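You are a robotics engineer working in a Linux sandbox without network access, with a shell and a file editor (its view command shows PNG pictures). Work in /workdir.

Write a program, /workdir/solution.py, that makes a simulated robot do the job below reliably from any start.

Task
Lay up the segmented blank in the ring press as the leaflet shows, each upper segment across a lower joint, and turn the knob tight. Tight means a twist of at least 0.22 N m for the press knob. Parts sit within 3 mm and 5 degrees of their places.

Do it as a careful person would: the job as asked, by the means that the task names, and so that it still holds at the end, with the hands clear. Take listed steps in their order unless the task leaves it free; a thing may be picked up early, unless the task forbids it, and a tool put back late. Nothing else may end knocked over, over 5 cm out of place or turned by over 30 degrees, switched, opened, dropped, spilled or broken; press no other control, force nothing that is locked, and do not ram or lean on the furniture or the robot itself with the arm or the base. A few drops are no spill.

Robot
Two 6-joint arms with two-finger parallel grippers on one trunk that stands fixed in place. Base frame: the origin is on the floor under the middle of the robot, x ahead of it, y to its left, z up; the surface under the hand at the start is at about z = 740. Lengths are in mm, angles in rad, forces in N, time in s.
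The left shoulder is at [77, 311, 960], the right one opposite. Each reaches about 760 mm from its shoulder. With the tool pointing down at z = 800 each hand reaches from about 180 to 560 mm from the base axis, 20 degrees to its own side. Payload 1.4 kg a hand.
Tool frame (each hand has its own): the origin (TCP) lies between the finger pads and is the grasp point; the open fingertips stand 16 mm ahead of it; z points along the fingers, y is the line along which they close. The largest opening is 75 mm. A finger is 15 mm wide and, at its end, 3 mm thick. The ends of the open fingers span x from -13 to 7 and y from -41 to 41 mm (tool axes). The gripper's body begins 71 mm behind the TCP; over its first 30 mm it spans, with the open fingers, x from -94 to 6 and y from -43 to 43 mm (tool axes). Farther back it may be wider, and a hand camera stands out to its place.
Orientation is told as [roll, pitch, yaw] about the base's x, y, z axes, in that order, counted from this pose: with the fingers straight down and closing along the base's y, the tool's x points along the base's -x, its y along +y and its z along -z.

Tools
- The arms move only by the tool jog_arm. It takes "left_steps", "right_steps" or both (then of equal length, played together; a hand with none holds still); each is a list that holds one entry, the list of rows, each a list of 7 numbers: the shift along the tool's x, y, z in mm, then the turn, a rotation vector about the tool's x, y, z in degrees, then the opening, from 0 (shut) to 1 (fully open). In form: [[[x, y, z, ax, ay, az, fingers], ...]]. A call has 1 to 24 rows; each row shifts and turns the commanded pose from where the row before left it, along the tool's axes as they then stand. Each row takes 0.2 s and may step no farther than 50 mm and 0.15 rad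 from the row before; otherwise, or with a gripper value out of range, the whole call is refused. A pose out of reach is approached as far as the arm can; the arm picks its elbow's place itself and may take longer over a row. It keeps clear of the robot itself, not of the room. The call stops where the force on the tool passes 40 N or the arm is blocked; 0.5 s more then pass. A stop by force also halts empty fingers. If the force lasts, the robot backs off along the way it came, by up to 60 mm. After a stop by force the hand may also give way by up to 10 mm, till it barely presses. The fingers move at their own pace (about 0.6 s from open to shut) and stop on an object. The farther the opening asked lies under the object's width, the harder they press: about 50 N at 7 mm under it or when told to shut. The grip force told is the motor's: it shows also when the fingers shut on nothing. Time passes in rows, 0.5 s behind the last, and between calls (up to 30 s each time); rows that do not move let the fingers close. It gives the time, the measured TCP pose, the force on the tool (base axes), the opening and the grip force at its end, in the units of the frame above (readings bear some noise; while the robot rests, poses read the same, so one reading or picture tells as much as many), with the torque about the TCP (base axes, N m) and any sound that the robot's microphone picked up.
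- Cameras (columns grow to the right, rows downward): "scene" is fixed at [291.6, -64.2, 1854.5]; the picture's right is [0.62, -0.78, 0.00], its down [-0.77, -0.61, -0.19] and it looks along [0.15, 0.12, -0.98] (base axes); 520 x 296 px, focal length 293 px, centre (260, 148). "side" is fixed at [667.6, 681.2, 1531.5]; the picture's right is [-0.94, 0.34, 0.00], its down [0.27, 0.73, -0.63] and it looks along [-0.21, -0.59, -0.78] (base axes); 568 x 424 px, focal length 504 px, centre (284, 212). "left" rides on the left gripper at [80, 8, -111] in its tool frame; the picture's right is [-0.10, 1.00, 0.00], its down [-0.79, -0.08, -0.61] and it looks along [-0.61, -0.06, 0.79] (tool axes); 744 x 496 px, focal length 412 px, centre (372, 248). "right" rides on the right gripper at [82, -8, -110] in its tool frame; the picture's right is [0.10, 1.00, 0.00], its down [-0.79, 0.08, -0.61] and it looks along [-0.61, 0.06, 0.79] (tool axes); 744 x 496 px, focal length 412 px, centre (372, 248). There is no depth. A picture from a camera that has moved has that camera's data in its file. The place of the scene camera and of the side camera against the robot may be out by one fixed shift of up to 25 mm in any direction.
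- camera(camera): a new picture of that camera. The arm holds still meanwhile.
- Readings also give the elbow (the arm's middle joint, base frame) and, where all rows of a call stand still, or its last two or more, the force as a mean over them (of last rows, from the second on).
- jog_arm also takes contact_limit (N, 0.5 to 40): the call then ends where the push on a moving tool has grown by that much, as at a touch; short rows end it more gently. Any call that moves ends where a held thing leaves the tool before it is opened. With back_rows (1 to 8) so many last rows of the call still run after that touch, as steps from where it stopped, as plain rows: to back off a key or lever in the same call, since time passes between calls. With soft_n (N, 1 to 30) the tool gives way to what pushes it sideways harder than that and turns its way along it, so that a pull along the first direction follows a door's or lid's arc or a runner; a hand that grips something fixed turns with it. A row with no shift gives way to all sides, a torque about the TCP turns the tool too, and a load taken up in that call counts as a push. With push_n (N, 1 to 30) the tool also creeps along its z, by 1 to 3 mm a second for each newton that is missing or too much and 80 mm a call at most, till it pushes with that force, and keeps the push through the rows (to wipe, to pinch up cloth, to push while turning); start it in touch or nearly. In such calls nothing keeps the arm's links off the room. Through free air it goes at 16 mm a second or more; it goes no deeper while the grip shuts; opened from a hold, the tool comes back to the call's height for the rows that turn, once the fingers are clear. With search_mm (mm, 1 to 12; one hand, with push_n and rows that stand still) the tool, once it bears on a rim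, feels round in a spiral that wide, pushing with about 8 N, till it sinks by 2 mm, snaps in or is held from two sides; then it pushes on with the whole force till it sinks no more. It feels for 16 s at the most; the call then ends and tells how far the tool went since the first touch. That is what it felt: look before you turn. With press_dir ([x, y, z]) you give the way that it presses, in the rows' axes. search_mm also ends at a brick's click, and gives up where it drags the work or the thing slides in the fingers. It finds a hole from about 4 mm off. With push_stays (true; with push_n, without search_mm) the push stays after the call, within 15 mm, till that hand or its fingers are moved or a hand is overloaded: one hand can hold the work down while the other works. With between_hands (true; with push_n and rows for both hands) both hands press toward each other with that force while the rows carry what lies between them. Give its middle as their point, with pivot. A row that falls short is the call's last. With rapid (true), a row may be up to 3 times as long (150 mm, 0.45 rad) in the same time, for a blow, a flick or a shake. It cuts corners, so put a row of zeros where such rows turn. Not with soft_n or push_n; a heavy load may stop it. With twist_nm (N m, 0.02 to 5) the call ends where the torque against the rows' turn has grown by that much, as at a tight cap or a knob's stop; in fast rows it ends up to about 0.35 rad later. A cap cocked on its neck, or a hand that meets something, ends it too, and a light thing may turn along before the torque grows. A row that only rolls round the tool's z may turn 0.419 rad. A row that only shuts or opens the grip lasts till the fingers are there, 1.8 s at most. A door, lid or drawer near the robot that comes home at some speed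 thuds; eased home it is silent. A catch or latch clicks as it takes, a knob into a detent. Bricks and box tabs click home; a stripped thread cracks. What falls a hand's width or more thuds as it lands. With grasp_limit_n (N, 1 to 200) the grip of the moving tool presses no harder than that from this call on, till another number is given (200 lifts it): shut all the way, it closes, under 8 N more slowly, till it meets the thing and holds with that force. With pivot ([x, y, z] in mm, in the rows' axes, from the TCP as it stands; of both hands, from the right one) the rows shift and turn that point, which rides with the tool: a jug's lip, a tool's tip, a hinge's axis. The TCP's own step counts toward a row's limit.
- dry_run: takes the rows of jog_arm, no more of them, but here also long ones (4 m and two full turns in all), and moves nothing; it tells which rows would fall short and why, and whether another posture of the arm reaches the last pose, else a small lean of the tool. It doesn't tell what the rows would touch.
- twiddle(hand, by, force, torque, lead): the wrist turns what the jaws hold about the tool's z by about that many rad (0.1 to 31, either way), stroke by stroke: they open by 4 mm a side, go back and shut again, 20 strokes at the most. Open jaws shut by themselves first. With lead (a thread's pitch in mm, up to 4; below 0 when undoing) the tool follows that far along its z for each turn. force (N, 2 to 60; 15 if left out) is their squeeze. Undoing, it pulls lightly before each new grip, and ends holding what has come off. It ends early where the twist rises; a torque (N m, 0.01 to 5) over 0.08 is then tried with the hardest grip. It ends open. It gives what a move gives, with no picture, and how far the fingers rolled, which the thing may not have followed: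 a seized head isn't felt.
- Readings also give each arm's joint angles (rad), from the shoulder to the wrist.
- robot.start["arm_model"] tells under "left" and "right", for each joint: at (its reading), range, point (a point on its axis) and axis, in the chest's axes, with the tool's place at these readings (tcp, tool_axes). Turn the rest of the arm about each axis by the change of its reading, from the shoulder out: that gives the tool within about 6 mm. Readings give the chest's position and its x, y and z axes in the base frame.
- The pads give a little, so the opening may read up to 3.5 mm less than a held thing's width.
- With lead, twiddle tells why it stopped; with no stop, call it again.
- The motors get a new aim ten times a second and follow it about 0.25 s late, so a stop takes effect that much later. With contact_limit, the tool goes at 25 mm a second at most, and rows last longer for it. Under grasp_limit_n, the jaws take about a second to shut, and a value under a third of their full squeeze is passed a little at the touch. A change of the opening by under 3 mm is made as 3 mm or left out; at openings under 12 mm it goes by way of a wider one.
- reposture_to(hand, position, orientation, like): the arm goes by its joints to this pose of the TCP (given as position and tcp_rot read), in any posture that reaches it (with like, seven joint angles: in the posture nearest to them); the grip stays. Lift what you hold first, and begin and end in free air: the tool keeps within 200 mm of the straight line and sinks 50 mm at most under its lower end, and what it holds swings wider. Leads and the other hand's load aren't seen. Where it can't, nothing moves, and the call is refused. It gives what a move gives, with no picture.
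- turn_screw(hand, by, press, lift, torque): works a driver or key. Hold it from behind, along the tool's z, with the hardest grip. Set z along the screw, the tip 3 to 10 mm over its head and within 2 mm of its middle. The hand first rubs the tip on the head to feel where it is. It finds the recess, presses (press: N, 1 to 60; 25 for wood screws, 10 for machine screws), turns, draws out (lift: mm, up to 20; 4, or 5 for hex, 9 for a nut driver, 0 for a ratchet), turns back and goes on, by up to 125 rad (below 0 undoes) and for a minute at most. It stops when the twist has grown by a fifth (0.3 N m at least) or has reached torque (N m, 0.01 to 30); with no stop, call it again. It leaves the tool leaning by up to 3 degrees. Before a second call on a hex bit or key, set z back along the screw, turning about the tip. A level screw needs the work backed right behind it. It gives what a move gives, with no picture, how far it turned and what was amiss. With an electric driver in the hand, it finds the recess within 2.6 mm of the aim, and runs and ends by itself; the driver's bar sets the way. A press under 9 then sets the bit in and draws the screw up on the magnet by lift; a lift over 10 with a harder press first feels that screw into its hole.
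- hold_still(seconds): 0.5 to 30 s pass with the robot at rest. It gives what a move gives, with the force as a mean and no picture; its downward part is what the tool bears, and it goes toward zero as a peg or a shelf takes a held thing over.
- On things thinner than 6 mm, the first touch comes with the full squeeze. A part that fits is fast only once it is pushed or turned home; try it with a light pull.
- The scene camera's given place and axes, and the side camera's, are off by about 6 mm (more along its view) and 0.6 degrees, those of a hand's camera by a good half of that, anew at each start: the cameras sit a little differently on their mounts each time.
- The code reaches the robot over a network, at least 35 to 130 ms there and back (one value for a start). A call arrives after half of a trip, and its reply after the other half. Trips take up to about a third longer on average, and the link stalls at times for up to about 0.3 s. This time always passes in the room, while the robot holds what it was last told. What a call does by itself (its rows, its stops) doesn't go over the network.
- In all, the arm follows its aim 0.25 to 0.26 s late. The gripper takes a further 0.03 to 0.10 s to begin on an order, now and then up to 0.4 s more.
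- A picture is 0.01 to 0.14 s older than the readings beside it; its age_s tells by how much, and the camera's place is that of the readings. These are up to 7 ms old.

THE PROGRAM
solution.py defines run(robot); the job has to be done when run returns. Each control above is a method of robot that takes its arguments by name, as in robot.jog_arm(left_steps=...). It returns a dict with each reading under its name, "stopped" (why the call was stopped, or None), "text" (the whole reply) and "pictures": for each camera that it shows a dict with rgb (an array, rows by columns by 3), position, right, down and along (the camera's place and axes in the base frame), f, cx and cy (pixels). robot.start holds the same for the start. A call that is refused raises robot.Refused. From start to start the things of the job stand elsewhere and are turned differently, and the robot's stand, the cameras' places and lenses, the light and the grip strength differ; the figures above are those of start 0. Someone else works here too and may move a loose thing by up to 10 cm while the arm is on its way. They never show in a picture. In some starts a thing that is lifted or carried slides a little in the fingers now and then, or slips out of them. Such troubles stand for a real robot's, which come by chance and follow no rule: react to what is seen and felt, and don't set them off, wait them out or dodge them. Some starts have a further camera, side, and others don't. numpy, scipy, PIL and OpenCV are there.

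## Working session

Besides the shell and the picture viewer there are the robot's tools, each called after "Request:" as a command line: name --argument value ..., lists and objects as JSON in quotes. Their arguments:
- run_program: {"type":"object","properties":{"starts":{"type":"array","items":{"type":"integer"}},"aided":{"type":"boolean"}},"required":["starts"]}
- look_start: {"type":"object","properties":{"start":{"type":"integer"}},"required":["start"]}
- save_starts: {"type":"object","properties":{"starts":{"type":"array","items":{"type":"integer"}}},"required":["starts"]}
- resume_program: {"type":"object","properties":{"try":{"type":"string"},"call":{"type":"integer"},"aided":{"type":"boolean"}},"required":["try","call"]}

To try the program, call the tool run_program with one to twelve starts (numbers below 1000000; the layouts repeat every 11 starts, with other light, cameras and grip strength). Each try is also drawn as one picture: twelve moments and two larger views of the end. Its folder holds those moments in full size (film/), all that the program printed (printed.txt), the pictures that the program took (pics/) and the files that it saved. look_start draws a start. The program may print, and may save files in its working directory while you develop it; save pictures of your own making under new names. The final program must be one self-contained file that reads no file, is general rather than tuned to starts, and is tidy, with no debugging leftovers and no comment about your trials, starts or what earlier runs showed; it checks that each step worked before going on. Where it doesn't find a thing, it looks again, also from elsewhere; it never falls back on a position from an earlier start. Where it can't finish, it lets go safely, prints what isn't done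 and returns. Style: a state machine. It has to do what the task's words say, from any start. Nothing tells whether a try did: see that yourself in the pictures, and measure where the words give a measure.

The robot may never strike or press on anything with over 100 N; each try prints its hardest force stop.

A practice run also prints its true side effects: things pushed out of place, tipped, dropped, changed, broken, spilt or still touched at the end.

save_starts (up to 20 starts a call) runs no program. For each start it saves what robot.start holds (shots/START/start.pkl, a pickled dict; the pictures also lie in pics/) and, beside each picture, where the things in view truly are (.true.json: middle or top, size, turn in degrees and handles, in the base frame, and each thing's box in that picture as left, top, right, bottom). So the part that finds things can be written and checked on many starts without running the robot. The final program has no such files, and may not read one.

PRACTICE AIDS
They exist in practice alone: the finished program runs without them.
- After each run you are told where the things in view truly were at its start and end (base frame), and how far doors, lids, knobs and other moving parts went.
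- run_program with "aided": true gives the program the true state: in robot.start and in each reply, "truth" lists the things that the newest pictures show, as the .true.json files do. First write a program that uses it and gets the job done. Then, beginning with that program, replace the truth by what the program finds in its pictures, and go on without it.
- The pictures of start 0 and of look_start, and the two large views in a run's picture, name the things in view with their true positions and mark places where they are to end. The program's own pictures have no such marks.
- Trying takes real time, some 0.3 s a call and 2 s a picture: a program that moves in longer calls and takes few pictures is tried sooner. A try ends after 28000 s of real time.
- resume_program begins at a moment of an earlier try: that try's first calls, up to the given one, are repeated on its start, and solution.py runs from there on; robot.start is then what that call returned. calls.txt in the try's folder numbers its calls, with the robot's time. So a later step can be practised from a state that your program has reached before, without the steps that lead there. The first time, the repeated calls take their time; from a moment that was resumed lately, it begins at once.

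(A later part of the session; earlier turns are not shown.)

```bash
cd /workdir; cat src/kin.py src/arm.py
```

```text
import itertools
import math

import cv2
import numpy as np
from scipy.optimize import least_squares, linear_sum_assignment
from scipy.spatial import ConvexHull
from scipy.spatial.transform import Rotation

DEG = math.pi / 180
UP = np.array([0.0, 0.0, 1.0])
WORLD = np.eye(3)
TOOL_DOWN = np.diag([-1.0, 1.0, -1.0])


# --------------------------------------------------------------------------- geometry

def norm(v):
    return np.linalg.norm(v, axis=-1)


def unit(v):
    v = np.asarray(v, float)
    return v / np.maximum(norm(v), 1e-12)[..., None]


def wrap(a, period=2 * math.pi):
    return (a + period / 2) % period - period / 2


def rot(v):
    return Rotation.from_rotvec(v).as_matrix()


def rotvec(R):
    return Rotation.from_matrix(R).as_rotvec()


def about(axis, angle):
    """Rotations about the x (0), y (1) or z (2) axis."""
    i, j = (axis + 1) % 3, (axis + 2) % 3
    R = np.zeros(np.shape(angle) + (3, 3))
    R[..., axis, axis] = 1.0
    R[..., i, i] = R[..., j, j] = np.cos(angle)
    R[..., j, i] = np.sin(angle)
    R[..., i, j] = -R[..., j, i]
    return R


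def pose(R=WORLD, p=(0, 0, 0)):
    T = np.zeros(np.broadcast_shapes(np.shape(R)[:-2], np.shape(p)[:-1]) + (4, 4))
    T[..., :3, :3], T[..., :3, 3], T[..., 3, 3] = R, p, 1.0
    return T


def shift(p):
    return pose(WORLD, p)


def lifted(T, height):
    return shift(height * UP) @ T


def inv(T):
    Rt = np.swapaxes(T[..., :3, :3], -1, -2)
    return pose(Rt, -(Rt @ T[..., :3, 3:])[..., 0])


def rigid(T):
    """The pose freed of rounding errors."""
    return pose(rot(rotvec(T[:3, :3])), T[:3, 3])


def apply(T, pts):
    """Points under one pose, or under each pose of a stack."""
    pts = np.asarray(pts, float)
    if T.ndim == 2:
        return pts @ T[:3, :3].T + T[:3, 3]
    return pts @ np.swapaxes(T[..., :3, :3], -1, -2) + T[..., None, :3, 3]


def nudged(T, step):
    return T @ pose(rot(step[3:]), step[:3])


def difference(T, goal):
    """The step, in the axes of T, that leads to goal."""
    D = inv(T) @ goal
    return np.r_[D[:3, 3], rotvec(D[:3, :3])]


def yaw_of(T):
    return math.atan2(T[1, 0], T[0, 0])


def tilt_of(T):
    return math.acos(min(1.0, abs(T[2, 2])))


def tool_pose(p, yaw=0.0, tilt=0.0, spin=0.0):
    """Fingers down, tipped forward by tilt towards the heading yaw and spun about their own axis (degrees)."""
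    return pose(about(2, yaw * DEG) @ about(1, -tilt * DEG) @ TOOL_DOWN @ about(2, spin * DEG), p)


class Kinematics:
    """One arm; its joints are azimuth, shoulder, elbow, wrist pitch, wrist lean and roll."""
    SHOULDER, UPPER, FORE, WRIST, STRAIGHT = 20.0, 264.0, 252.2, 74.0, 0.240
    TCP = np.array([44.0, 0.0, 166.3])
    LOW = np.array([-2.5, -1.535, 0.24, -1.535, -1.535, -2.059])
    HIGH = np.array([2.5, 2.059, 3.054, 1.535, 1.535, 2.059])

    def __init__(self, side):
        self.side = side
        self.base = np.array([60.0, 300.0 * side, 960.0])

    def from_reading(self, q):
        s = self.side
        return np.array([-s * q[0], q[1], q[3], q[4], s * (q[5] - math.pi / 2), -s * q[6]])

    def forward(self, q):
        az, shoulder, elbow, wrist, lean, roll = np.moveaxis(q, -1, 0)
        links = ((self.UPPER, shoulder), (self.FORE, shoulder + elbow - self.STRAIGHT),
                 (self.WRIST, shoulder + elbow + wrist))
        r = self.SHOULDER + sum(length * np.sin(a) for length, a in links)
        z = sum(length * np.cos(a) for length, a in links)
        R = about(2, az) @ about(1, links[2][1]) @ about(0, -lean) @ about(2, roll)
        return pose(R, self.base + np.stack([r * np.cos(az), r * np.sin(az), z], -1) + R @ self.TCP)

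    def inverse(self, T):
        """Elbow-up joints for the poses; NaN where they lie out of reach."""
        R = T[..., :3, :3]
        w = T[..., :3, 3] - R @ self.TCP - self.base
        az = np.arctan2(w[..., 1], w[..., 0])
        L = about(2, -az) @ R
        lean = np.arcsin(np.clip(L[..., 1, 2], -1, 1))
        pitch = (np.arctan2(L[..., 0, 2], L[..., 2, 2]) + 1.0) % (2 * math.pi) - 1.0
        roll = np.arctan2(L[..., 1, 0], L[..., 1, 1])
        r = np.hypot(w[..., 0], w[..., 1]) - self.SHOULDER - self.WRIST * np.sin(pitch)
        z = w[..., 2] - self.WRIST * np.cos(pitch)
        c = (r * r + z * z - self.UPPER ** 2 - self.FORE ** 2) / (2 * self.UPPER * self.FORE)
        bend = np.where(np.abs(c) <= 1, np.arccos(np.clip(c, -1, 1)), np.nan)
        shoulder = np.arctan2(r, z) - np.arctan2(self.FORE * np.sin(bend), self.UPPER + self.FORE * c)
        elbow = bend + self.STRAIGHT
        return np.stack([az, shoulder, elbow, pitch - shoulder - elbow, lean, roll], -1)

    def jacobian(self, q):
        """Shift of the TCP and turn of the tool, in base axes, for a small step of each joint."""
        T, moved = self.forward(q), self.forward(q + 1e-5 * np.eye(6))
        return np.c_[moved[:, :3, 3] - T[:3, 3], rotvec(moved[:, :3, :3] @ T[:3, :3].T)].T / 1e-5

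    def ease(self, q):
        """How far (degrees) the joints are from their limits; the bend of the elbow counts half."""
        low = (q - self.LOW) * [1, 1, 0.5, 1, 1, 1]
        return np.nan_to_num(np.minimum(low, self.HIGH - q).min(-1) / DEG, nan=-90.0)


# --------------------------------------------------------------------------- arms

class Trouble(Exception):
    """A step did not go as planned; the job looks again and goes on."""


class Stopped(Trouble):
    """The robot ended a move early."""


def camera_pose(picture):
    R = np.c_[picture["right"], picture["down"], picture["along"]]
    return pose(rot(rotvec(R)), picture["position"])


class Arm:
    """One arm with its hand. Poses are true ones: the readings put right by the calibrated errors."""
    MOUNTS = {"left": ((-28.45, -31.38, 91.77), (80.5, 7.9, -110.2)),
              "right": ((-30.59, -27.73, 81.12), (80.5, -7.9, -110.2))}
    OPEN = 75.0
    # What the readings miss: six joint offsets and the wrist's sag (degrees), and the shift of the arm's base (mm).
    USUAL_ERRORS = np.array([0, 0, 0, 0, 0, -1.0, 0.9, 0, 0, 0])
    ERROR_SPREAD = np.array([0.5, 1.4, 1.2, 2.0, 1.3, 2.2, 0.4, 6.0, 1.6, 1.0])
    # Per joint: the lead that overcomes friction in a steady move, and the threshold, gain
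    # and scatter of its answer to a pulse of one row.
    LEAD = np.array([0.33, 1.35, 0.8, 0.7, 0.55, 0.55]) * DEG
    THRESHOLD = np.array([[0.85, 2.5, 1.3, 1.3, 0.9, 0.85], [0.85, 2.1, 1.2, 0.9, 0.9, 0.85]]) * DEG
    GAIN = np.array([0.4, 0.65, 0.7, 0.42, 0.3, 0.37])
    SCATTER = np.array([0.08, 0.22, 0.16, 0.08, 0.06, 0.06]) * DEG
    SUBSETS = np.array(list(itertools.product((0.0, 1.0), repeat=6)))[1:]

    def __init__(self, robot, name):
        self.robot, self.name = robot, name
        self.side = 1 if name == "left" else -1
        self.told, self.kin = Kinematics(self.side), Kinematics(self.side)
        turn, place = self.MOUNTS[name]
        self.nominal_mount = self.mount = pose(rot(np.array(turn) * DEG), place)
        self.set_errors(self.USUAL_ERRORS)
        self.held, self.in_hand = None, None
        self.lead = np.array([self.LEAD, self.LEAD])
        self.threshold = self.THRESHOLD.copy()
        self.read(robot.start)
        self.command, self.opening = self.reading, self.OPEN
        self.told_mount = inv(self.reading) @ camera_pose(robot.start["pictures"][name])

    def set_errors(self, errors):
        self.errors = errors
        self.kin.base = self.told.base + errors[7:]

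    def bend(self, q):
        """How far the true joints are ahead of their readings."""
        return (self.errors[:6] + np.sin(q[..., 1:4].sum(-1))[..., None] * self.errors[6] * np.eye(6)[3]) * DEG

    def ease(self, q):
        return np.minimum(self.kin.ease(q), self.kin.ease(q - self.bend(q)))

    @property
    def q(self):
        return self.joints + self.bend(self.joints)

    @property
    def T(self):
        return self.kin.forward(self.q)

    def read(self, reply):
        roll, pitch, yaw = reply[self.name + "_tcp_rot"]
        R = about(2, yaw) @ about(1, pitch) @ about(0, roll) @ TOOL_DOWN
        self.width = reply[self.name + "_grip_width"]
        self.moment = np.array(reply[self.name + "_moment"])
        self.angles = list(reply[self.name + "_joint angles"])
        self.locate(pose(R, reply[self.name + "_position"]), self.told.from_reading(self.angles))

    def locate(self, reading, q):
        """Finds the joints, near q, that go with a reading of the tool's pose."""
        weights = np.repeat([0.03, 3.0], 3)
        A = np.r_[self.told.jacobian(q) * weights[:, None], np.eye(6)]
        b = np.r_[self.twist(self.told.forward(q), reading) * weights, np.zeros(6)]
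        self.reading, self.joints = reading, q + np.linalg.lstsq(A, b, rcond=None)[0]

    def picture(self):
        picture = self.robot.camera(camera=self.name)["pictures"][self.name]
        self.locate(camera_pose(picture) @ inv(self.told_mount), self.joints)
        return picture

    @staticmethod
    def twist(T, goal):
        return np.r_[goal[:3, 3] - T[:3, 3], rotvec(goal[:3, :3] @ T[:3, :3].T)]

    def play(self, aims, opening=None, **options):
        """Sends the joint aims, one a row, and raises Stopped if the robot stops early."""
        if opening is not None:
            self.opening = float(np.clip(opening, 0.0, self.OPEN))
        stretch = 3.0 if options.get("rapid") else 1.0
        aims, rows = np.array(aims), []
        aims = aims - self.bend(aims - self.bend(aims))
        for goal in self.told.forward(np.clip(aims, self.told.LOW + 0.02, self.told.HIGH)):
            whole = difference(self.command, goal)
            parts = int(max(norm(whole[:3]) / 49.0, norm(whole[3:]) / 0.148) / stretch) + 1
            for left in range(parts, 0, -1):
                step = difference(self.command, goal) / left
                rows.append([*step[:3].tolist(), *(step[3:] / DEG).tolist(), self.opening / self.OPEN])
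                self.command = nudged(self.command, step)
        for i in range(0, len(rows), 24):
            reply = self.robot.jog_arm(**{self.name + "_steps": [rows[i:i + 24]]}, **options)
            self.read(reply)
            if reply["stopped"]:
                self.regain()
                raise Stopped(f"the {self.name} arm stopped: {reply['stopped']}")

    def regain(self):
        """Makes the present pose the commanded one."""
        self.command = self.reading
        roll, pitch, yaw = Rotation.from_matrix(self.reading[:3, :3] @ TOOL_DOWN).as_euler("xyz")
        try:
            self.read(self.robot.reposture_to(hand=self.name, position=self.reading[:3, 3].tolist(),
                                              orientation=[roll, pitch, yaw], like=self.angles))
        except self.robot.Refused as refusal:
            LOG("REFUSED", refusal)

    def grip(self, opening):
        """Sets the fingers to the opening (mm) with the arm at rest."""
        self.play([self.q] * 3, opening)

    def follow(self, waypoints, step=40.0, opening=None, **options):
        """Moves through the joint waypoints, step mm a row at most, leading each joint by its friction."""
        knots = np.array([self.q, *waypoints])
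        fine = np.concatenate([np.linspace(a, b, 8, endpoint=False) for a, b in zip(knots, knots[1:])] + [knots[-1:]])
        T = self.kin.forward(fine)
        lengths = np.maximum(norm(np.diff(T[:, :3, 3], axis=0)), 330 * np.abs(np.diff(fine, axis=0)).max(1))
        travelled = np.r_[0, np.cumsum(lengths + 1e-6)]
        n = int(travelled[-1] / step + 2.5)
        pace = np.minimum(np.minimum(np.arange(n) + 1, n - np.arange(n)) * 0.4, 1.0)
        at = np.cumsum(pace) / pace.sum() * travelled[-1]
        path = np.stack([np.interp(at, travelled, column) for column in fine.T], 1)
        moves = np.diff(path, axis=0, prepend=[self.q])
        ways = np.sign(moves) * (np.abs(moves) > 0.03 * DEG) * (np.ptp(fine, axis=0) > 0.2 * DEG)
        aims = path + ways * np.where(ways > 0, self.lead[1], self.lead[0])
        self.play([*aims, aims[-1], aims[-1], path[-1]], opening, **options)
        for j in np.flatnonzero(np.abs(moves[-3:].sum(0)) * np.abs(ways[-1]) > 1.0 * DEG):
            way = int(ways[-1, j] > 0)
            learnt = self.lead[way, j] + 0.25 * (path[-1, j] - self.q[j]) * ways[-1, j]
            self.lead[way, j] = np.clip(learnt, 0.3 * self.LEAD[j], 1.8 * self.LEAD[j])

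    def trace(self, poses, step=10.0, **options):
        """Moves the tool through the poses."""
        qs = self.kin.inverse(np.array(poses))
        if self.ease(qs).min() < 0.5:
            raise Trouble(f"the {self.name} arm does not reach that far")
        self.follow(qs, step, **options)

    def line(self, goal, step=10.0):
        """Moves the tool straight to the pose."""
        start = self.T
        whole = difference(start, goal)
        n = int(norm(whole[:3]) / 15) + 1
        self.trace([nudged(start, whole * i / n) for i in range(1, n + 1)], step)

    def misses(self, goal, axes, slack):
        """The way left to the goal along and about the axes, in multiples of the slack (mm, degrees)."""
        return self.weights(axes, slack) @ self.twist(self.T, goal)

    @staticmethod
    def weights(axes, slack):
        return np.kron(np.eye(2), axes.T) / (np.array(slack) * np.repeat([1.0, DEG], 3))[:, None]

    def settle(self, goal, axes, slack, tries=3):
        """Taps the joints towards the goal till the tool is within the slack; tells whether it is."""
        for _ in range(tries):
            miss = self.misses(goal, axes, slack)
            if np.abs(miss).max() < 1.0:
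                return True
            self.tap(self.best_steps(miss, self.weights(axes, slack) @ self.kin.jacobian(self.q)))
        return np.abs(self.misses(goal, axes, slack)).max() < 1.0

    def best_steps(self, miss, J):
        """Joint steps that leave the least miss, given that every joint that moves adds scatter."""
        effect = (J * J).sum(0)
        A = J * self.SUBSETS[:, None, :]
        At = np.swapaxes(A, 1, 2)
        steps = np.linalg.solve(At @ A + np.diag(0.02 * effect), (At @ miss)[..., None])[..., 0]
        scatter = self.SUBSETS * self.SCATTER ** 2 + 0.02 * steps ** 2
        left = miss - steps @ J.T
        return steps[(norm(left) ** 2 + scatter @ effect + 10.0 * (np.abs(left).max(1) > 0.8)).argmin()]

    def tap(self, steps):
        """Moves joints by small steps: a pulse for the finest ones, a held lead for the others."""
        before, ways, joints = self.q, np.sign(steps), np.arange(6)
        up = (steps > 0).astype(int)
        held = np.abs(steps) > 0.8 * DEG
        pulse = ways * (self.threshold[up, joints] + np.abs(steps) / self.GAIN)
        lead = np.where(held, steps + ways * self.lead[up, joints], 0.0)
        aims = [lead] * (3 * held.any()) + [np.where(held, lead, pulse), steps]
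        self.play(before + np.array(aims), rapid=True)
        gone = (self.q - before) * ways
        for j in np.flatnonzero((ways != 0) & ~held):
            short = (abs(steps[j]) - gone[j]) / self.GAIN[j]
            learnt = self.threshold[up[j], j] + 0.45 * short
            self.threshold[up[j], j] = np.clip(learnt, 0.4 * self.THRESHOLD[0, j], 1.8 * self.THRESHOLD[0, j])
```

```bash
cd /workdir; cat src/vis.py src/shapes.py
```

```text
# --------------------------------------------------------------------------- bodies

class Solid:
    """A convex body: the points p with normals @ p <= limits."""

    def __init__(self, corners):
        self.corners = np.asarray(corners, float)
        planes = np.unique(np.round(ConvexHull(self.corners).equations, 5), axis=0)
        self.normals, self.limits = planes[:, :3], -planes[:, 3]

    def hides(self, eye, pts, grow):
        room = self.limits + grow - self.normals @ eye
        rate = (pts - eye) @ self.normals.T
        t = room / np.where(np.abs(rate) < 1e-9, 1e-9, rate)
        enter = np.where(rate < 0, t, 0.0).max(1)
        leave = np.where(rate < 0, 1.0, t).min(1)
        return enter < np.minimum(leave, 1.0)

    def distance(self, pts):
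        """At most the true distance; below zero inside."""
        return (pts @ self.normals.T - self.limits).max(-1)

    def surface(self, spacing):
        """The corners and points all over the faces."""
        pts = [self.corners]
        for a, b, c in self.corners[ConvexHull(self.corners).simplices]:
            n = int(2 * norm(np.array([b - a, c - b, a - c])).max() / spacing) + 1
            i, j = np.triu_indices(n + 1)
            pts.append(a + (np.outer(i, b - c) + np.outer(j, c - a)) / n)
        pts = np.concatenate(pts)
        return pts[np.unique(np.round(pts / spacing), axis=0, return_index=True)[1]]


def circle(radius, n, z, turn=0.0):
    a = turn + 2 * math.pi * np.arange(n) / n
    return np.c_[radius * np.cos(a), radius * np.sin(a), np.full(n, float(z))]


def at_height(pts, z):
    return np.c_[pts[:, :2], np.full(len(pts), float(z))]


def loop(pts):
    return np.stack([pts, np.roll(pts, -1, 0)], 1)


def prism(outline, z0, z1):
    return Solid(np.r_[at_height(outline, z0), at_height(outline, z1)])


def box(x, y, z):
    return Solid(list(itertools.product(x, y, z)))


class Shape:
    """Solids, sharp edges, and upright cylinders (x, y, radius, z0, z1) whose outline depends on the view."""

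    def __init__(self, solids, edges, cylinders=()):
        self.solids, self.edges, self.cylinders = solids, np.concatenate(edges), cylinders
        rims = [circle(r, 8, z) + [x, y, 0] for x, y, r, z0, z1 in cylinders for z in np.arange(z1, z0, -6.0)]
        lines = [np.linspace(a, b, int(norm(b - a) / 7) + 2) for a, b in self.edges]
        dots = np.concatenate(rims + lines)
        self.dots = dots[np.unique(np.round(dots / 4.0), axis=0, return_index=True)[1]]
        self.corners = np.concatenate([s.corners for s in solids]) if solids else self.dots
        self.middle = (self.corners.min(0) + self.corners.max(0)) / 2
        self.radius = norm(self.corners - self.middle).max()

    def outline(self, eye):
        edges = [self.edges]
        for x, y, radius, z0, z1 in self.cylinders:
            spread = math.acos(min(1.0, radius / max(math.hypot(eye[0] - x, eye[1] - y), 1e-6)))
            for a in math.atan2(eye[1] - y, eye[0] - x) + np.array([-spread, spread]):
                edges.append([[(x + radius * math.cos(a), y + radius * math.sin(a), z) for z in (z0, z1)]])
        return np.concatenate(edges)


def hidden(eye, pts, bodies):
    """Which points lie behind any of the bodies, given as (solids, pose, growth)."""
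    out = np.zeros(len(pts), bool)
    for solids, T, grow in bodies:
        Ti = inv(T)
        e, p = apply(Ti, eye), apply(Ti, pts)
        for s in solids:
            out |= s.hides(e, p, grow)
    return out


# --------------------------------------------------------------------------- poses from picture edges

class View:
    """A picture with its camera's pose T (x right, y down, z along)."""
    BINS = 8

    def __init__(self, picture, T, blockers=()):
        self.T, self.blockers = T, list(blockers)
        self.f = picture["f"]
        self.centre = np.array([picture["cx"], picture["cy"]]) - 0.5
        self.smooth = cv2.GaussianBlur(np.asarray(picture["rgb"], np.float32), (0, 0), 0.7)
        self.size = np.array(self.smooth.shape[1::-1])
        self.shades = np.sqrt(self.smooth + 8.0) * 22.0
        self.maps = None

    @property
    def eye(self):
        return self.T[:3, 3]

    def pixels(self, cam_pts):
        return cam_pts[..., :2] / np.maximum(cam_pts[..., 2:], 1e-3) * self.f + self.centre

    def project(self, pts):
        return self.pixels(apply(inv(self.T), pts))

    def rays(self, uv):
        d = (np.asarray(uv, float) - self.centre) / self.f
        return np.concatenate([d, np.ones(d.shape[:-1] + (1,))], -1) @ self.T[:3, :3].T

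    def on_plane(self, uv, z):
        d = self.rays(uv)
        return self.eye + d * ((z - self.eye[2]) / np.minimum(d[..., 2:], -1e-3))

    def sees(self, pts, others=()):
        uv = self.project(pts)
        seen = ((uv > 3) & (uv < self.size - 4)).all(-1)
        seen[seen] = ~hidden(self.eye, pts[seen], list(others) + self.blockers)
        return seen

    def silhouette(self, solids, T, size, origin=0.0, scale=1.0):
        """The pixels that the solids cover, in a window of the picture."""
        out = np.zeros(size[::-1], np.uint8)
        for s in solids:
            p = apply(inv(self.T) @ T, s.corners)
            if p[:, 2].min() > 10:
                uv = (self.pixels(p) - origin) * scale
                cv2.fillConvexPoly(out, cv2.convexHull(np.round(uv).astype(np.int32)), 1)
        return out

    def mask(self, bodies, grow=0):
        """The pixels that the bodies cover, and those within grow of them."""
        out = np.zeros(self.size[::-1], np.uint8)
        for solids, T, _ in bodies:
            out |= self.silhouette(solids, T, self.size)
        return cv2.dilate(out, np.ones((2 * grow + 1,) * 2, np.uint8)) > 0

    def slid(self, shape, T, offset):
        """The pose moved across the picture by an offset in pixels."""
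        middle = apply(T, shape.middle)
        ray = unit(self.rays(self.project(middle) + offset))
        return shift(self.eye + ray * norm(middle - self.eye) - middle) @ T

    def scale_at(self, spot):
        """Pixels to the millimetre."""
        return self.f / max((spot - self.eye) @ self.T[:3, 2], 20.0)

    @staticmethod
    def sample(image, uv):
        flat = np.asarray(uv, np.float32).reshape(len(uv), -1, 2)
        got = cv2.remap(image, flat[..., 0], flat[..., 1], cv2.INTER_LINEAR, borderMode=cv2.BORDER_REPLICATE)
        return got.reshape(np.shape(uv)[:-1] + image.shape[2:])

    def edge_maps(self):
        """For each direction, how much of an edge there is across it near each pixel (0 to 1)."""
        if self.maps is None:
            gx = cv2.Sobel(self.shades, cv2.CV_32F, 1, 0, scale=0.125)
            gy = cv2.Sobel(self.shades, cv2.CV_32F, 0, 1, scale=0.125)
            mean = np.full((1, 3), 1 / 3, np.float32)
            xx, xy, yy = (cv2.transform(m, mean) for m in (gx * gx, gx * gy, gy * gy))
            self.maps = []
            for k in range(self.BINS):
                c, s = math.cos(k * math.pi / self.BINS), math.sin(k * math.pi / self.BINS)
                across = c * c * xx + 2 * c * s * xy + s * s * yy
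                g = np.sqrt(np.maximum(across - 3.0 * (xx + yy - across), 0))
                self.maps.append(cv2.dilate(g / (g + 4.0), np.ones((3, 3), np.uint8)))
        return self.maps


class Outline:
    """Points along those edges of a shape that a view can see."""

    def __init__(self, view, shape, T, others=(), step=4.0):
        C = inv(view.T) @ T
        eye = inv(C)[:3, 3]
        edges = shape.outline(eye)
        ends = apply(C, edges)
        uv = view.pixels(ends)
        length = np.where(ends[:, :, 2].min(1) > 15, np.minimum(norm(uv[:, 1] - uv[:, 0]) / step, 150), 0)
        marks = np.r_[0, np.cumsum(length)]
        at = np.arange(0.5, marks[-1])
        line = np.searchsorted(marks, at) - 1
        along = edges[line, 1] - edges[line, 0]
        pts = edges[line, 0] + along * ((at - marks[line]) / length[line])[:, None]
        keep = ~hidden(eye, pts, [(shape.solids, np.eye(4), -0.12)])
        self.possible = max(int(keep.sum()), 1)
        keep[keep] = view.sees(apply(T, pts[keep]), others)
        self.view, self.pts, self.line, self.along = view, pts[keep], line[keep], unit(along[keep])

    def __len__(self):
        return len(self.pts)

    def seen_at(self, T):
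        """Pixels, edge normals in the picture, and camera-frame points."""
        C = inv(self.view.T) @ T
        p = apply(C, self.pts)
        uv = self.view.pixels(p)
        d = unit(self.view.pixels(p + 0.1 * self.along @ C[:3, :3].T) - uv)
        return uv, np.c_[-d[:, 1], d[:, 0]], p

    def match(self, T, reach):
        """For each point the offset (px) of the likeliest picture edge within reach, and its strength (0 to 1)."""
        uv, normal, _ = self.seen_at(T)
        steps = np.arange(-math.ceil(reach) - 1.0, math.ceil(reach) + 1.25, 0.5)
        side = np.c_[normal[:, 1], -normal[:, 0]]
        spots = uv[:, None, None] + normal[:, None, None] * steps[None, :, None, None]
        spots = spots + side[:, None, None] * np.array([-1.5, 0.0, 1.5])[None, None, :, None]
        profile = self.view.sample(self.view.shades, spots).mean(2)
        g = np.sqrt(((profile[:, 2:] - profile[:, :-2]) ** 2).mean(2))
        a, b, c = g[:, :-2], g[:, 1:-1], g[:, 2:]
        offset = steps[2:-2] + 0.25 * np.clip((a - c) / np.minimum(a - 2 * b + c, -1e-6), -1, 1)
        strength = np.where((b >= a) & (b > c), b * b / (b * b + 10.0), 0.0)
        best = (strength * np.sqrt(b) * np.exp(-1.5 * (offset / reach) ** 2)).argmax(1)
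        rows = np.arange(len(uv))
        return offset[rows, best], strength[rows, best]

    def slopes(self, T):
        """How the points move along their normals with a shift and a turn of the shape (its own axes)."""
        uv, normal, p = self.seen_at(T)
        v = self.view
        g = np.c_[normal * v.f, -((uv - v.centre) * normal).sum(1)] / p[:, 2:]
        g = g @ (v.T[:3, :3].T @ T[:3, :3])
        return np.c_[g, np.cross(self.pts, g)]

    def best_shift(self, T, reach):
        """The shift of the outline by up to reach pixels that meets the most edges, and their mean strength."""
        uv, normal, _ = self.seen_at(T)
        maps, (w, h) = self.view.edge_maps(), self.view.size
        bins = np.round(np.arctan2(normal[:, 1], normal[:, 0]) / math.pi * View.BINS).astype(int) % View.BINS
        total = np.zeros((2 * reach + 1, 2 * reach + 1), np.float32)
        for (u, v), k in zip(np.round(uv).astype(int).tolist(), bins.tolist()):
            u0, u1, v0, v1 = max(u - reach, 0), min(u + reach + 1, w), max(v - reach, 0), min(v + reach + 1, h)
            total[v0 - v + reach:v1 - v + reach, u0 - u + reach:u1 - u + reach] += maps[k][v0:v1, u0:u1]
        v, u = np.unravel_index(total.argmax(), total.shape)
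        return np.array([u - reach, v - reach]), total[v, u] / (len(uv) + 4)


class Fit:
    """A pose found from edges: quality is the share of the seen outline that lies on picture edges."""

    def __init__(self, T, quality=0.0, seen=0.0):
        self.T, self.quality, self.seen = T, quality, seen


def belief(T, spread, axes):
    """Information matrix, in the axes of T, of six standard deviations (mm, degrees) in the given axes."""
    A = np.kron(np.eye(2), axes.T @ T[:3, :3]) / (np.array(spread) * np.repeat([1.0, DEG], 3))[:, None]
    return A.T @ A


def refine(view, shape, T, spread, others=(), axes=WORLD, expected=None, reaches=(6, 4.5, 3, 2.2, 1.6, 1.6)):
    """Fits the pose T of a shape to the picture; spread tells how far from the expected pose it may lie."""
    expected = T if expected is None else expected
    prior = belief(expected, spread, axes)
    for i, reach in enumerate(reaches):
        if i % 2 == 0:
            outline = Outline(view, shape, T, others)
        if len(outline) < 10:
            return Fit(expected)
        offset, strength = outline.match(T, reach)
        J = outline.slopes(T)
        pull, move = difference(T, expected), np.zeros(6)
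        for scale in (0.8 * reach, 0.5 * reach, 0.35 * reach):
            w = strength / (1 + ((offset - J @ move) / scale) ** 2) ** 2
            move = np.linalg.solve(J.T @ (J * w[:, None]) + prior, J.T @ (w * offset) + prior @ pull)
        T = nudged(T, move)
    quality = (strength * np.exp(-0.5 * ((offset - J @ move) / 0.7) ** 2)).sum() / (len(outline) + 3)
    return Fit(rigid(T), float(quality), len(outline) / outline.possible)


def search(view, shape, guesses, reach, spread, others=(), axes=WORLD, keep=3):
    """The best fit, starting from each guess shifted across the picture by up to reach pixels."""
    ranked = []
    for guess in guesses:
        outline = Outline(view, shape, guess, others, 7.0)
        if len(outline) >= 6:
            offset, score = outline.best_shift(guess, reach)
            ranked.append((score, view.slid(shape, guess, offset), guess))
    ranked.sort(key=lambda entry: -entry[0])
    fits = [refine(view, shape, T, spread, others, axes, guess) for _, T, guess in ranked[:keep]]
    return max(fits, key=lambda fit: fit.quality, default=Fit(guesses[0]))


# --------------------------------------------------------------------------- the things of the job

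TABLE_Z, MAT_Z = 740.0, 749.0
MAT_HALF = np.array([152.0, 398.0])
FLOOR, RIM, ROD_TOP = 11.4, 17.0, 93.9
RING_RADIUS, THICK, WIDE, LONG = 52.0, 22.0, 28.0, 54.1
PLATE_TOP, PITCH = 29.0, 1.25
MITRE = 22.5 * DEG


def octagon(apothem, z):
    return circle(apothem / math.cos(MITRE), 8, z, MITRE)


def press_shape():
    """Origin under the rod; x points at the middle of a side."""
    outer, trough, island = octagon(88.0, RIM), octagon(66.55, RIM), octagon(37.25, RIM)
    solids = [prism(outer, 0, FLOOR), prism(island, FLOOR - 1, RIM), prism(circle(3.95, 10, 0), FLOOR, ROD_TOP)]
    solids += [prism(np.r_[a, b], FLOOR - 1, RIM) for a, b in zip(loop(outer), loop(trough))]
    edges = [loop(outer), loop(trough), loop(island), loop(at_height(outer, 0)), loop(at_height(trough, FLOOR)),
             loop(at_height(island, FLOOR)), np.stack([outer, at_height(outer, 0)], 1), loop(circle(3.3, 8, ROD_TOP))]
    return Shape(solids, edges, [(0, 0, 3.95, RIM + 2, ROD_TOP - 7)])


def segment_shape(chamfer=0.8):
    """Origin in the middle; x runs along the ring and y outwards."""
    def face(inset, z):
        y = np.array([1, 1, -1, -1]) * (WIDE / 2 - inset)
        half = LONG / 2 - inset / math.cos(MITRE) + (y - WIDE / 2) * math.tan(MITRE)
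        return np.c_[half * [1, -1, -1, 1], y, np.full(4, z)]

    h = THICK / 2
    faces = [face(chamfer, h), face(0, h - chamfer), face(0, chamfer - h), face(chamfer, -h)]
    return Shape([Solid(np.concatenate(faces))], [loop(f) for f in faces] + [np.stack(faces[1:3], 1)])


def plate_shape(radius=66.0, thick=6.9, hub=18.3, top=PLATE_TOP):
    """Origin in the middle of the underside."""
    disc, boss = circle(radius, 40, 0), circle(hub, 24, 0)
    edges = [loop(disc), loop(circle(radius - 0.3, 40, thick - 0.3)), loop(at_height(boss, thick)),
             loop(circle(hub - 0.4, 24, top - 0.4)), loop(circle(4.6, 12, top - 0.5))]
    return Shape([prism(disc, 0, thick - 0.6), prism(boss, thick - 1, top - 0.8)], edges,
                 [(0, 0, hub, thick + 1, top - 2), (0, 0, radius, 1, thick - 1)])


def knob_shape(mean=18.95, wave=1.8, low=6.7, top=19.1, boss=7.5):
    """Origin under the brass boss; x points at a lobe."""
    def star(inset, z):
        rim = circle(1.0, 60, 0)
        return at_height(rim * (mean - inset + wave * np.cos(np.arange(60) * math.pi / 5))[:, None], z)

    body = star(0.5, 0)
    bars = [prism(body[(np.r_[-3:4, 27:34] + 10 * k) % 60], low + 0.4, top - 0.4) for k in range(3)]
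    lobes = [(x, y, 4.5, low + 1.5, top - 1.5) for x, y, _ in circle(mean + wave - 4.5, 6, 0)]
    return Shape(bars + [prism(circle(mean - wave - 0.5, 12, 0), low + 0.4, top - 0.4), prism(circle(boss, 16, 0), 0, low + 1)],
                 [loop(star(0.4, top - 0.4)), loop(star(0.4, low + 0.4)), loop(circle(boss, 16, 0))],
                 lobes + [(0, 0, boss, 0.5, low - 0.5)])


PRESS, SEGMENT, PLATE, KNOB = press_shape(), segment_shape(), plate_shape(), knob_shape()
FULL_PRESS = PRESS.solids + [prism(octagon(68.0, 0), FLOOR, FLOOR + 2 * THICK)]


# --------------------------------------------------------------------------- the hand, in its tool frame

def finger(side, sections):
    """A piece of a shut finger through sections (z, x of its back, thickness)."""
    return Solid([(x, side * y, z) for z, back, thick in sections for x in (back, 6.5) for y in (0, thick)])


FINGERS = {side: [finger(side, ((16, -6.5, 3), (-11, -30, 7.3))),
                  finger(side, ((-11, -30, 7.3), (-49, -66, 23), (-57, -88, 25), (-68, -88, 25)))] for side in (1, -1)}
PALM = [box((-94, 7), (-44, 44), (-105, -66)), box((-6, 7), (-40, 40), (-68, -56)),
        box((-80, -8), (-36, 36), (-215, -105))]
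CAMERA = {side: [box((66, 101), (8 * side - 15, 8 * side + 15), (-136, -101)),
                 box((-8, 70), (8 * side - 5, 8 * side + 5), (-126, -114))] for side in (1, -1)}


def hand_bodies(T, width):
    """The parts of the hand that its camera sees."""
    return [(PALM[:2], T, 1.5)] + [(FINGERS[s], T @ shift((0, s * width / 2, 0)), 1.0) for s in (1, -1)]


def whole_hand(side, T, width):
    return hand_bodies(T, width) + [(PALM[2:] + CAMERA[side], T, 1.5)]


def finger_outline(width):
    """The edges of the open fingers that stand out against the room."""
    marks = np.array([(6.15, 0.37, 17.52), (-6.54, -0.4, 14.95), (-48.37, 2.08, -31.78),
                      (6.19, 2.9, 15.45), (6.54, 7.32, -10.87), (6.85, 22.79, -48.54)]) + [0, width / 2, 0]
    ends = marks[[(0, 1), (1, 2), (3, 4), (4, 5), (0, 3)], :]
    ends = ends + (ends[:, ::-1] - ends) * 0.08
    return Shape([], [ends, ends * [1, -1, 1]])
```

```bash
cd /workdir; cat src/colour.py src/grasp.py src/scene.py
```

```text
# --------------------------------------------------------------------------- things from colours

class Colours:
    """Which pixels of a view have the colour of each material."""
    TABLE_TONE = np.array([0.095, 0.03, 0.68])

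    def __init__(self, view, on_mat, on_table):
        logs = np.log(cv2.GaussianBlur(view.smooth, (0, 0), 0.8) + 4)
        tones = np.dstack([logs[..., 0] - logs[..., 1], logs[..., 1] - logs[..., 2], logs[..., 1]])
        grid = np.mgrid[420:720:15, -460:620:15, MAT_Z:MAT_Z + 1].reshape(3, -1).T
        grid = grid[on_mat(grid, 15) & view.sees(grid)]
        if len(grid) > 30:
            mat = view.sample(tones, view.project(grid))
            mat = np.median(mat[mat[:, 2] <= np.percentile(mat[:, 2], 60)], axis=0)
        else:
            mat = np.median(tones[~view.mask(view.blockers, 6)], axis=0) - self.TABLE_TONE
        red, yellow, _ = np.moveaxis(tones - mat - self.TABLE_TONE, -1, 0)
        light = tones[..., 2] - mat[2]
        coarse = np.dstack(np.meshgrid(*(np.arange(1.5, n, 4) for n in view.size)))
        over_mat, over_table = (cv2.resize(m.astype(np.uint8), tuple(view.size.tolist())) > 0 for m in (
            on_mat(view.on_plane(coarse, MAT_Z), 4), on_table(view.on_plane(coarse, MAT_Z + 26))))
        padauk = red - 0.5 * yellow > 0.42
        walnut = (red > 0.15) & (red - 0.8 * yellow > 0.04) & ~padauk
        pale = ((yellow - 0.5 * red > 0.035) & (light > -0.3) & (red > -0.055)) | (over_mat & (light > 0.35))
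        black = (light < -0.4) & (red < 0.12) & (red > -0.2)
        self.view, self.free = view, over_table & ~view.mask(view.blockers, 6)
        self.masks = {"walnut": walnut, "padauk": padauk, "pale": pale & ~walnut & ~padauk, "black": black}

    def patches(self, material, open_pixels, radii):
        """The middles, on the table, of patches of the material whose inner circle has a radius in the range (mm)."""
        mask = cv2.medianBlur((self.masks[material] & open_pixels).astype(np.uint8), 5)
        depth = cv2.distanceTransform(mask, cv2.DIST_L2, 5)
        v, u = np.nonzero((depth > 4) & (depth == cv2.dilate(depth, np.ones((21, 21), np.uint8))))
        spots = []
        for radius, uv in sorted(zip(depth[v, u].tolist(), np.c_[u, v].tolist()), reverse=True):
            spot = self.view.on_plane(uv, MAT_Z + 12)
            radius /= self.view.scale_at(spot)
            if radii[0] < radius < radii[1] and norm(spot - self.view.eye) < 600:
                if all(norm(spot - other) > 2 * radii[0] for other in spots):
                    spots.append(spot)
        return spots

    def shares(self, material, open_pixels, body):
        """How much of the body's picture, and of the fringe around it, has the colour of the material."""
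        covered = self.view.mask([body])
        fringe = self.view.mask([body], 9) & ~self.view.mask([body], 3)
        return [(m & open_pixels & self.masks[material]).sum() / ((m & open_pixels).sum() + 10) for m in (covered, fringe)]

    def matches(self, material, open_pixels, shape, guesses):
        """The guesses, each slid to where its silhouette best covers the material, the best first."""
        view, middle = self.view, apply(guesses[0], shape.middle)
        scale = min(1.0, 22 / (shape.radius * view.scale_at(middle)))
        warp = np.c_[np.eye(2) * scale, 50 - view.project(middle) * scale]
        votes = np.where(open_pixels, np.where(self.masks[material], 1.0, -1.0), -0.2).astype(np.float32)
        votes = cv2.warpAffine(votes, warp, (101, 101), borderValue=-0.2)
        ranked = []
        for T in guesses:
            stamp = view.silhouette(shape.solids, T, (61, 61), view.project(middle) - 30 / scale, scale)
            _, score, _, at = cv2.minMaxLoc(cv2.matchTemplate(votes, stamp.astype(np.float32), cv2.TM_CCORR))
            ranked.append((score, view.slid(shape, T, (np.array(at) - 20) / scale)))
        return [T for _, T in sorted(ranked, key=lambda entry: -entry[0])]


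# --------------------------------------------------------------------------- ways to hold things

SPARE, KNOB_OPENING = 16.0, 56.0
TILTS = (-30, -20, -10, 0, 10, 20, 27, 33, 39, 45)


class Grasps:
    """Tool poses in a thing's frame, each with the thing's width between the fingers and a merit.

    A hold is (centre, height of the fingertips, heading, width, merit); the tool may be tilted in each.
    """

    def __init__(self, holds):
        entries = [(self.tool_at(centre, tips, heading, tilt), width, merit - abs(tilt - 15) / 150)
                   for centre, tips, heading, width, merit in holds for tilt in TILTS]
        self.T, self.width, self.merit = (np.array(column) for column in zip(*entries))
        self.opening = self.width + SPARE

    @staticmethod
    def tool_at(centre, tips, heading, tilt):
        T = tool_pose((0, 0, 0), heading, tilt)
        pad, corners = apply(T, (0, 0, 9)), apply(T, [(-6.5, 0, 16), (6.5, 0, 16)])
        return shift((centre[0] - pad[0], centre[1] - pad[1], tips - corners[:, 2].min())) @ T


SEGMENT_GRASPS = Grasps([((0, 0), -3, heading, WIDE, 1.0) for heading in (0, 180)] +
                        [((-3.95 * end, 4.43), -3, heading * end, 50.0, 0.7) for end in (1, -1) for heading in (67.5, -112.5)])
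PLATE_GRASPS = Grasps([((0, 0), 13, heading, 36.6, 1.0) for heading in range(0, 360, 15)])
KNOB_GRASPS = Grasps([((0, 0), 5, heading, 37.0, 1.0) for heading in range(0, 360, 60)] +
                     [((0, 0), 7, heading, 41.5, 0.5) for heading in range(30, 360, 60)])
ROD_GRASPS = Grasps([((0, 0), tips, heading, 8.0, 1 - tips / 200) for tips in (24, 42, 64) for heading in range(0, 360, 20)])


# --------------------------------------------------------------------------- what stands where

class Kind:
    """A sort of thing: shape, grasps, colour, number, the radii of its patch in a picture, and the ways it lies."""

    def __init__(self, name, shape, grasps, material, number, radii, yaws, sides=()):
        self.name, self.shape, self.grasps = name, shape, grasps
        self.material, self.number, self.radii = material, number, radii
        self.upright = about(2, np.array(yaws) * DEG)
        self.rests = np.concatenate([self.upright] + [about(2, np.array(turns) * DEG) @ R for R, turns in sides])


SEGMENT_SIDES = [(about(0, -90 * DEG), range(0, 180, 15)), (about(0, 90 * DEG), range(0, 180, 15)),
                 (about(1, 90 * DEG) @ about(2, MITRE), range(0, 360, 20))]
WALNUT = Kind("walnut segment", SEGMENT, SEGMENT_GRASPS, "walnut", 8, (7.5, 30), range(0, 360, 15), SEGMENT_SIDES)
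MAPLE = Kind("maple segment", SEGMENT, SEGMENT_GRASPS, "pale", 4, (6.5, 26), range(0, 360, 15), SEGMENT_SIDES)
PADAUK = Kind("padauk segment", SEGMENT, SEGMENT_GRASPS, "padauk", 4, (6.5, 30), range(0, 360, 15), SEGMENT_SIDES)
TOP_PLATE = Kind("plate", PLATE, PLATE_GRASPS, "pale", 1, (18, 75), [0])
STAR_KNOB = Kind("knob", KNOB, KNOB_GRASPS, "black", 1, (7, 26), range(0, 60, 15),
                 [(about(0, 27 * DEG), range(0, 360, 30))])
RING_PRESS = Kind("press", PRESS, ROD_GRASPS, "pale", 1, (24, 100), (0, 22))
PARTS = [TOP_PLATE, PADAUK, WALNUT, MAPLE, STAR_KNOB]


class Seat:
    """The place of a part in the press's frame, and how far it is under the rod's end; layers count from the trough up."""

    def __init__(self, kind, layer, degrees=0.0):
        self.kind, self.layer = kind, layer
        if kind.shape is SEGMENT:
            self.T = pose(about(2, degrees * DEG)) @ pose(about(2, -90 * DEG), (RING_RADIUS, 0, FLOOR + THICK * (layer + 0.5)))
        else:
            self.T = shift((FLOOR + 2 * THICK + PLATE_TOP * (layer - 2)) * UP)
        self.travel = ROD_TOP - self.T[2, 3]

    def near(self, along=0.0, out=0.0, up=0.0, tip=0.0, end=0.0):
        """A pose beside the seat, with the outer edge raised by tip and the right end lowered by end (degrees)."""
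        return self.T @ pose(about(0, tip * DEG) @ about(1, end * DEG), (along, out, up))

    def adjoins(self, other):
        return other is not self and other.layer == self.layer and norm(other.T[:3, 3] - self.T[:3, 3]) < 45


# The leaflet's steps; angles count anticlockwise from the side of the press that is farthest from the robot.
LEAFLET = [[Seat(WALNUT, 0, 0)], [Seat(WALNUT, 0, a) for a in (45, 90, 135)],
           [Seat(WALNUT, 0, a) for a in (180, 225, 270, 315)],
           [Seat(MAPLE, 1, 22.5 + a) for a in (0, 90, 180, 270)],
           [Seat(PADAUK, 1, 67.5 + a) for a in (0, 90, 180, 270)],
           [Seat(TOP_PLATE, 2)], [Seat(STAR_KNOB, 3)]]


class Thing:
    """A thing with its pose, the trust in that pose, and its seat in the press once it is laid."""

    def __init__(self, kind, T, trust=0.0):
        self.kind, self.shape, self.T, self.trust = kind, kind.shape, T, trust
        self.seat = None
        self.failures = 0

    @property
    def p(self):
        return self.T[:3, 3]

    @property
    def body(self):
        return self.shape.solids, self.T, 0.5


class Scene:
    """The arms, the press with what is laid in it, the loose parts and the furniture around them."""

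    def __init__(self, robot):
        self.arms = [Arm(robot, "left"), Arm(robot, "right")]
        self.press, self.things, self.first_sighting = None, [], None
        self.home = pose(WORLD, (570, 0, MAT_Z))
        self.given = self.home
        self.grid = np.mgrid[250:751:25, -550:551:25, 0:1].reshape(3, -1).T.astype(float)
        self.unseen = np.ones(len(self.grid))

    @property
    def spots(self):
        """Points all over the part of the table where things may lie."""
        return self.grid + (0, self.home[1, 3], MAT_Z + 10)

    @property
    def loose(self):
        held = [arm.held for arm in self.arms]
        return [t for t in self.things if t.seat is None and t not in held]

    @property
    def laid(self):
        return [t for t in self.things if t.seat is not None]

    def open_seats(self, seats):
        taken = [t.seat for t in self.things]
        return [seat for seat in seats if seat not in taken]

    def the(self, kind):
        return next(t for t in self.things if t.kind is kind)

    def other(self, arm):
        return self.arms[arm is self.arms[0]]

    def on_mat(self, pts, margin=0.0):
        return (np.abs(pts[..., :2] - self.home[:2, 3]) < MAT_HALF - margin).all(-1)

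    def ground(self, pts):
        return np.where(self.on_mat(pts), MAT_Z, TABLE_Z)

    def bodies(self, *left_out):
        return [t.body for t in [self.press] + self.things if t is not None and t not in left_out]

    def view(self, arm, picture):
        other = self.other(arm)
        return View(picture, arm.T @ arm.mount, hand_bodies(arm.T, arm.width) + whole_hand(other.side, other.T, other.width))

    def look(self, arm):
        return self.view(arm, arm.picture())

    def move_press(self, T):
        for thing in self.laid:
            thing.T = rigid(T @ inv(self.press.T) @ thing.T)
        self.press.T = rigid(T)

    def sight_press(self, view):
        """The best fit of the press, sought where it was and at the broad pale patches of the view."""
        others, best = self.bodies(self.press), Fit(self.home)
        for start in self.press_guesses(view):
            middle = start[:3, 3]
            ray, reach = unit(middle - view.eye), int(32 * view.scale_at(middle))
            turns = [rot(ray * roll * DEG) @ about(2, yaw * DEG) for roll in (0, -4, 4) for yaw in (0, -7, 7)]
            guesses = [pose(R @ start[:3, :3], middle + ray * depth) for R in turns for depth in (0, -14, 14)]
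            fit = search(view, PRESS, guesses, reach, (30, 30, 20, 4, 4, 8), others, keep=5)
            for _ in range(2):
                if 0.3 < fit.quality < 0.76:
                    guesses = [shift(ray * depth) @ fit.T for depth in (0, -4, 4, -9, 9)]
                    fit = search(view, PRESS, guesses, reach // 3, (30, 30, 20, 4, 4, 8), others, keep=5)
            best = max(best, fit, key=lambda fit: fit.quality)
            if best.quality > 0.7:
                break
        return best

    def press_guesses(self, view):
        if self.press is not None:
            yield from self.press.T @ pose(RING_PRESS.rests)
        colours = self.colours(view)
        for spot in colours.patches(RING_PRESS.material, colours.free, RING_PRESS.radii)[:3]:
            yield from pose(RING_PRESS.rests, (*spot[:2], MAT_Z))

    def colours(self, view):
        return Colours(view, self.on_mat, self.on_table)

    def on_table(self, pts):
        x, y = pts[..., 0] - self.home[0, 3], np.abs(pts[..., 1] - self.home[1, 3])
        return (x > -380) & (x < 192) & (y < 600)

    def on_boards(self, spot):
        return spot[0] > self.home[0, 3] - 75 and abs(spot[1] - self.home[1, 3]) > 452

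    def in_sight(self, view, thing):
        """The share of a thing that the view should show."""
        return view.sees(apply(thing.T, thing.shape.corners), self.bodies(thing)).mean()

    def hover(self, shape, T):
        """How far above the mat or the table a shape is."""
        pts = apply(T, shape.dots)
        return (pts[..., 2] - self.ground(pts)).min(-1)

    def lying(self, kind, spot):
        """The poses in which the kind may lie at the spot, leaning ones too at the mat's edge."""
        turns, beyond = [kind.rests], np.abs(spot[:2] - self.home[:2, 3]) - MAT_HALF
        if abs(beyond.max()) < kind.shape.radius:
            outward = WORLD[beyond.argmax()] * np.sign(spot - self.home[:3, 3])
            turns += [rot(np.cross(UP, outward) * lean * DEG) @ kind.upright for lean in (12, 23)]
        T = pose(np.concatenate(turns), spot)
        return shift(-self.hover(kind.shape, T)[:, None] * UP) @ T

    def identify(self, colours, open_pixels, kind, spot, others):
        """The best fit of the kind to the patch of colour at the spot."""
        view, shape, best = colours.view, kind.shape, Fit(None)
        for T in colours.matches(kind.material, open_pixels, shape, self.lying(kind, spot))[:8]:
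            ray = T[:3, 3] - view.eye
            T = shift(-ray / ray[2] * self.hover(shape, T)) @ T
            fit = refine(view, shape, T, (9, 9, 1.2, 3, 3, 15), others, reaches=(9, 7, 5, 4, 3, 2.2, 1.6, 1.6))
            fit.quality *= min(1.0, fit.seen / 0.65) / (1 + (self.hover(shape, fit.T) / 12) ** 2)
            if fit.quality > best.quality:
                inside, around = colours.shares(kind.material, open_pixels, (shape.solids, fit.T, 0))
                fit.quality *= min(1.0, inside / 0.55) * min(1.0, 1.3 - around)
                best = max(best, fit, key=lambda fit: fit.quality)
        return best

    def detect(self, colours):
        """The loose things that a view shows."""
        view, found = colours.view, []
        fixed = self.bodies(*self.loose)
        for kind in PARTS:
            bodies = fixed + [thing.body for thing in found]
            open_pixels = colours.free & ~view.mask(bodies, 4)
            for spot in colours.patches(kind.material, open_pixels, kind.radii)[:12]:
                if open_pixels[tuple(np.round(view.project(spot)).astype(int)[::-1])]:
                    fit = self.identify(colours, open_pixels, kind, spot, bodies)
                    if fit.quality > 0.48 and self.on_table(fit.T[:3, 3]) and not self.on_boards(fit.T[:3, 3]):
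                        found.append(Thing(kind, fit.T, fit.quality - norm(spot - view.eye) / 2500))
                        bodies = bodies + [found[-1].body]
                        open_pixels = open_pixels & ~view.mask(bodies[-1:], 4)
        return found

    def take_stock(self, view):
        """Brings the loose things up to date with a view: better poses, new things and things that are gone."""
        colours = self.colours(view)
        around = self.spots[:, None] + circle(28, 4, 0)
        shown = view.sees(around.reshape(-1, 3), [self.press.body]).reshape(-1, 4).all(1)
        self.unseen *= np.where(shown, np.clip((norm(self.spots - view.eye) - 330) / 300, 0.1, 1.0), 1.0)
        for thing in self.loose:
            if norm(thing.p - view.eye) < 500 and self.in_sight(view, thing) > 0.7:
                if colours.shares(thing.kind.material, colours.free, thing.body)[0] < 0.25:
                    self.things.remove(thing)
        for new in self.detect(colours):
            old = [t for t in self.loose if norm(t.p - new.p) < (25 if t.kind is new.kind else 15)]
            if all(t.trust < new.trust for t in old):
                new.failures = max([t.failures for t in old], default=0)
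                self.things = [t for t in self.things if t not in old] + [new]
        for kind in PARTS:
            while sum(t.kind is kind for t in self.things) > kind.number:
                self.things.remove(min((t for t in self.loose if t.kind is kind), key=lambda t: t.trust))

    def least_seen(self, near):
        """The spot around which the most table has not been seen well, spots near the given one coming first."""
        spots = self.spots
        wanted = self.unseen * (norm(spots - self.press.p) > 90) * [not self.on_boards(spot) for spot in spots]
        close = norm(spots[:, None] - spots) < 90
        best = (close @ wanted / (250 + norm(spots - near))).argmax()
        self.unseen[close[best]] *= 0.5
        return spots[best]

    def missing(self):
        return [kind for kind in PARTS if sum(t.kind is kind for t in self.things) < kind.number]


def find_mount(arm, picture):
    """The true place of the hand's camera, from the outline of the open fingers."""
    view = View(picture, arm.nominal_mount)
    guesses = [shift(arm.nominal_mount[:3, 2] * depth) for depth in (-8, -4, 0, 4, 8)]
    fit = search(view, finger_outline(arm.width), guesses, 24, (4, 4, 4, 0.3, 0.3, 0.3))
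    return Fit(inv(fit.T) @ arm.nominal_mount, fit.quality)


def squared_up(T, yaw=0.0):
    """Of the eight poses in which the press looks the same, the one that is turned most nearly by the yaw."""
    return T @ pose(about(2, wrap(yaw_of(T) - yaw, 2 * MITRE) + yaw - yaw_of(T)))


def calibrate(arms, sightings):
    """Sets the arms' errors so that all sightings (arm, joints, press in the camera's frame) agree.

    Returns the pose of the press and how far (mm) each sighting still is from it.
    """
    def press_at(x):
        return pose(about(2, x[22] * DEG), (x[20], x[21], MAT_Z))

    def residuals(x):
        for arm, scores in zip(arms, x[:20].reshape(2, 10)):
            arm.set_errors(arm.USUAL_ERRORS + scores * arm.ERROR_SPREAD)
        misses = [difference(press_at(x), arm.kin.forward(joints + arm.bend(joints)) @ arm.mount @ seen)
                  for arm, joints, seen in sightings]
        return np.r_[(np.array(misses) / [1.0, 1.0, 0.7, 0.22 * DEG, 0.22 * DEG, 0.35 * DEG]).ravel(), x[:20]]

    arm, joints, seen = sightings[0]
    first = arm.kin.forward(joints) @ arm.mount @ seen
    best = least_squares(residuals, np.r_[np.zeros(20), first[:2, 3], yaw_of(first) / DEG], loss="soft_l1", f_scale=2.0)
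    return press_at(best.x), norm(residuals(best.x)[:-20].reshape(-1, 6)[:, :3])
```

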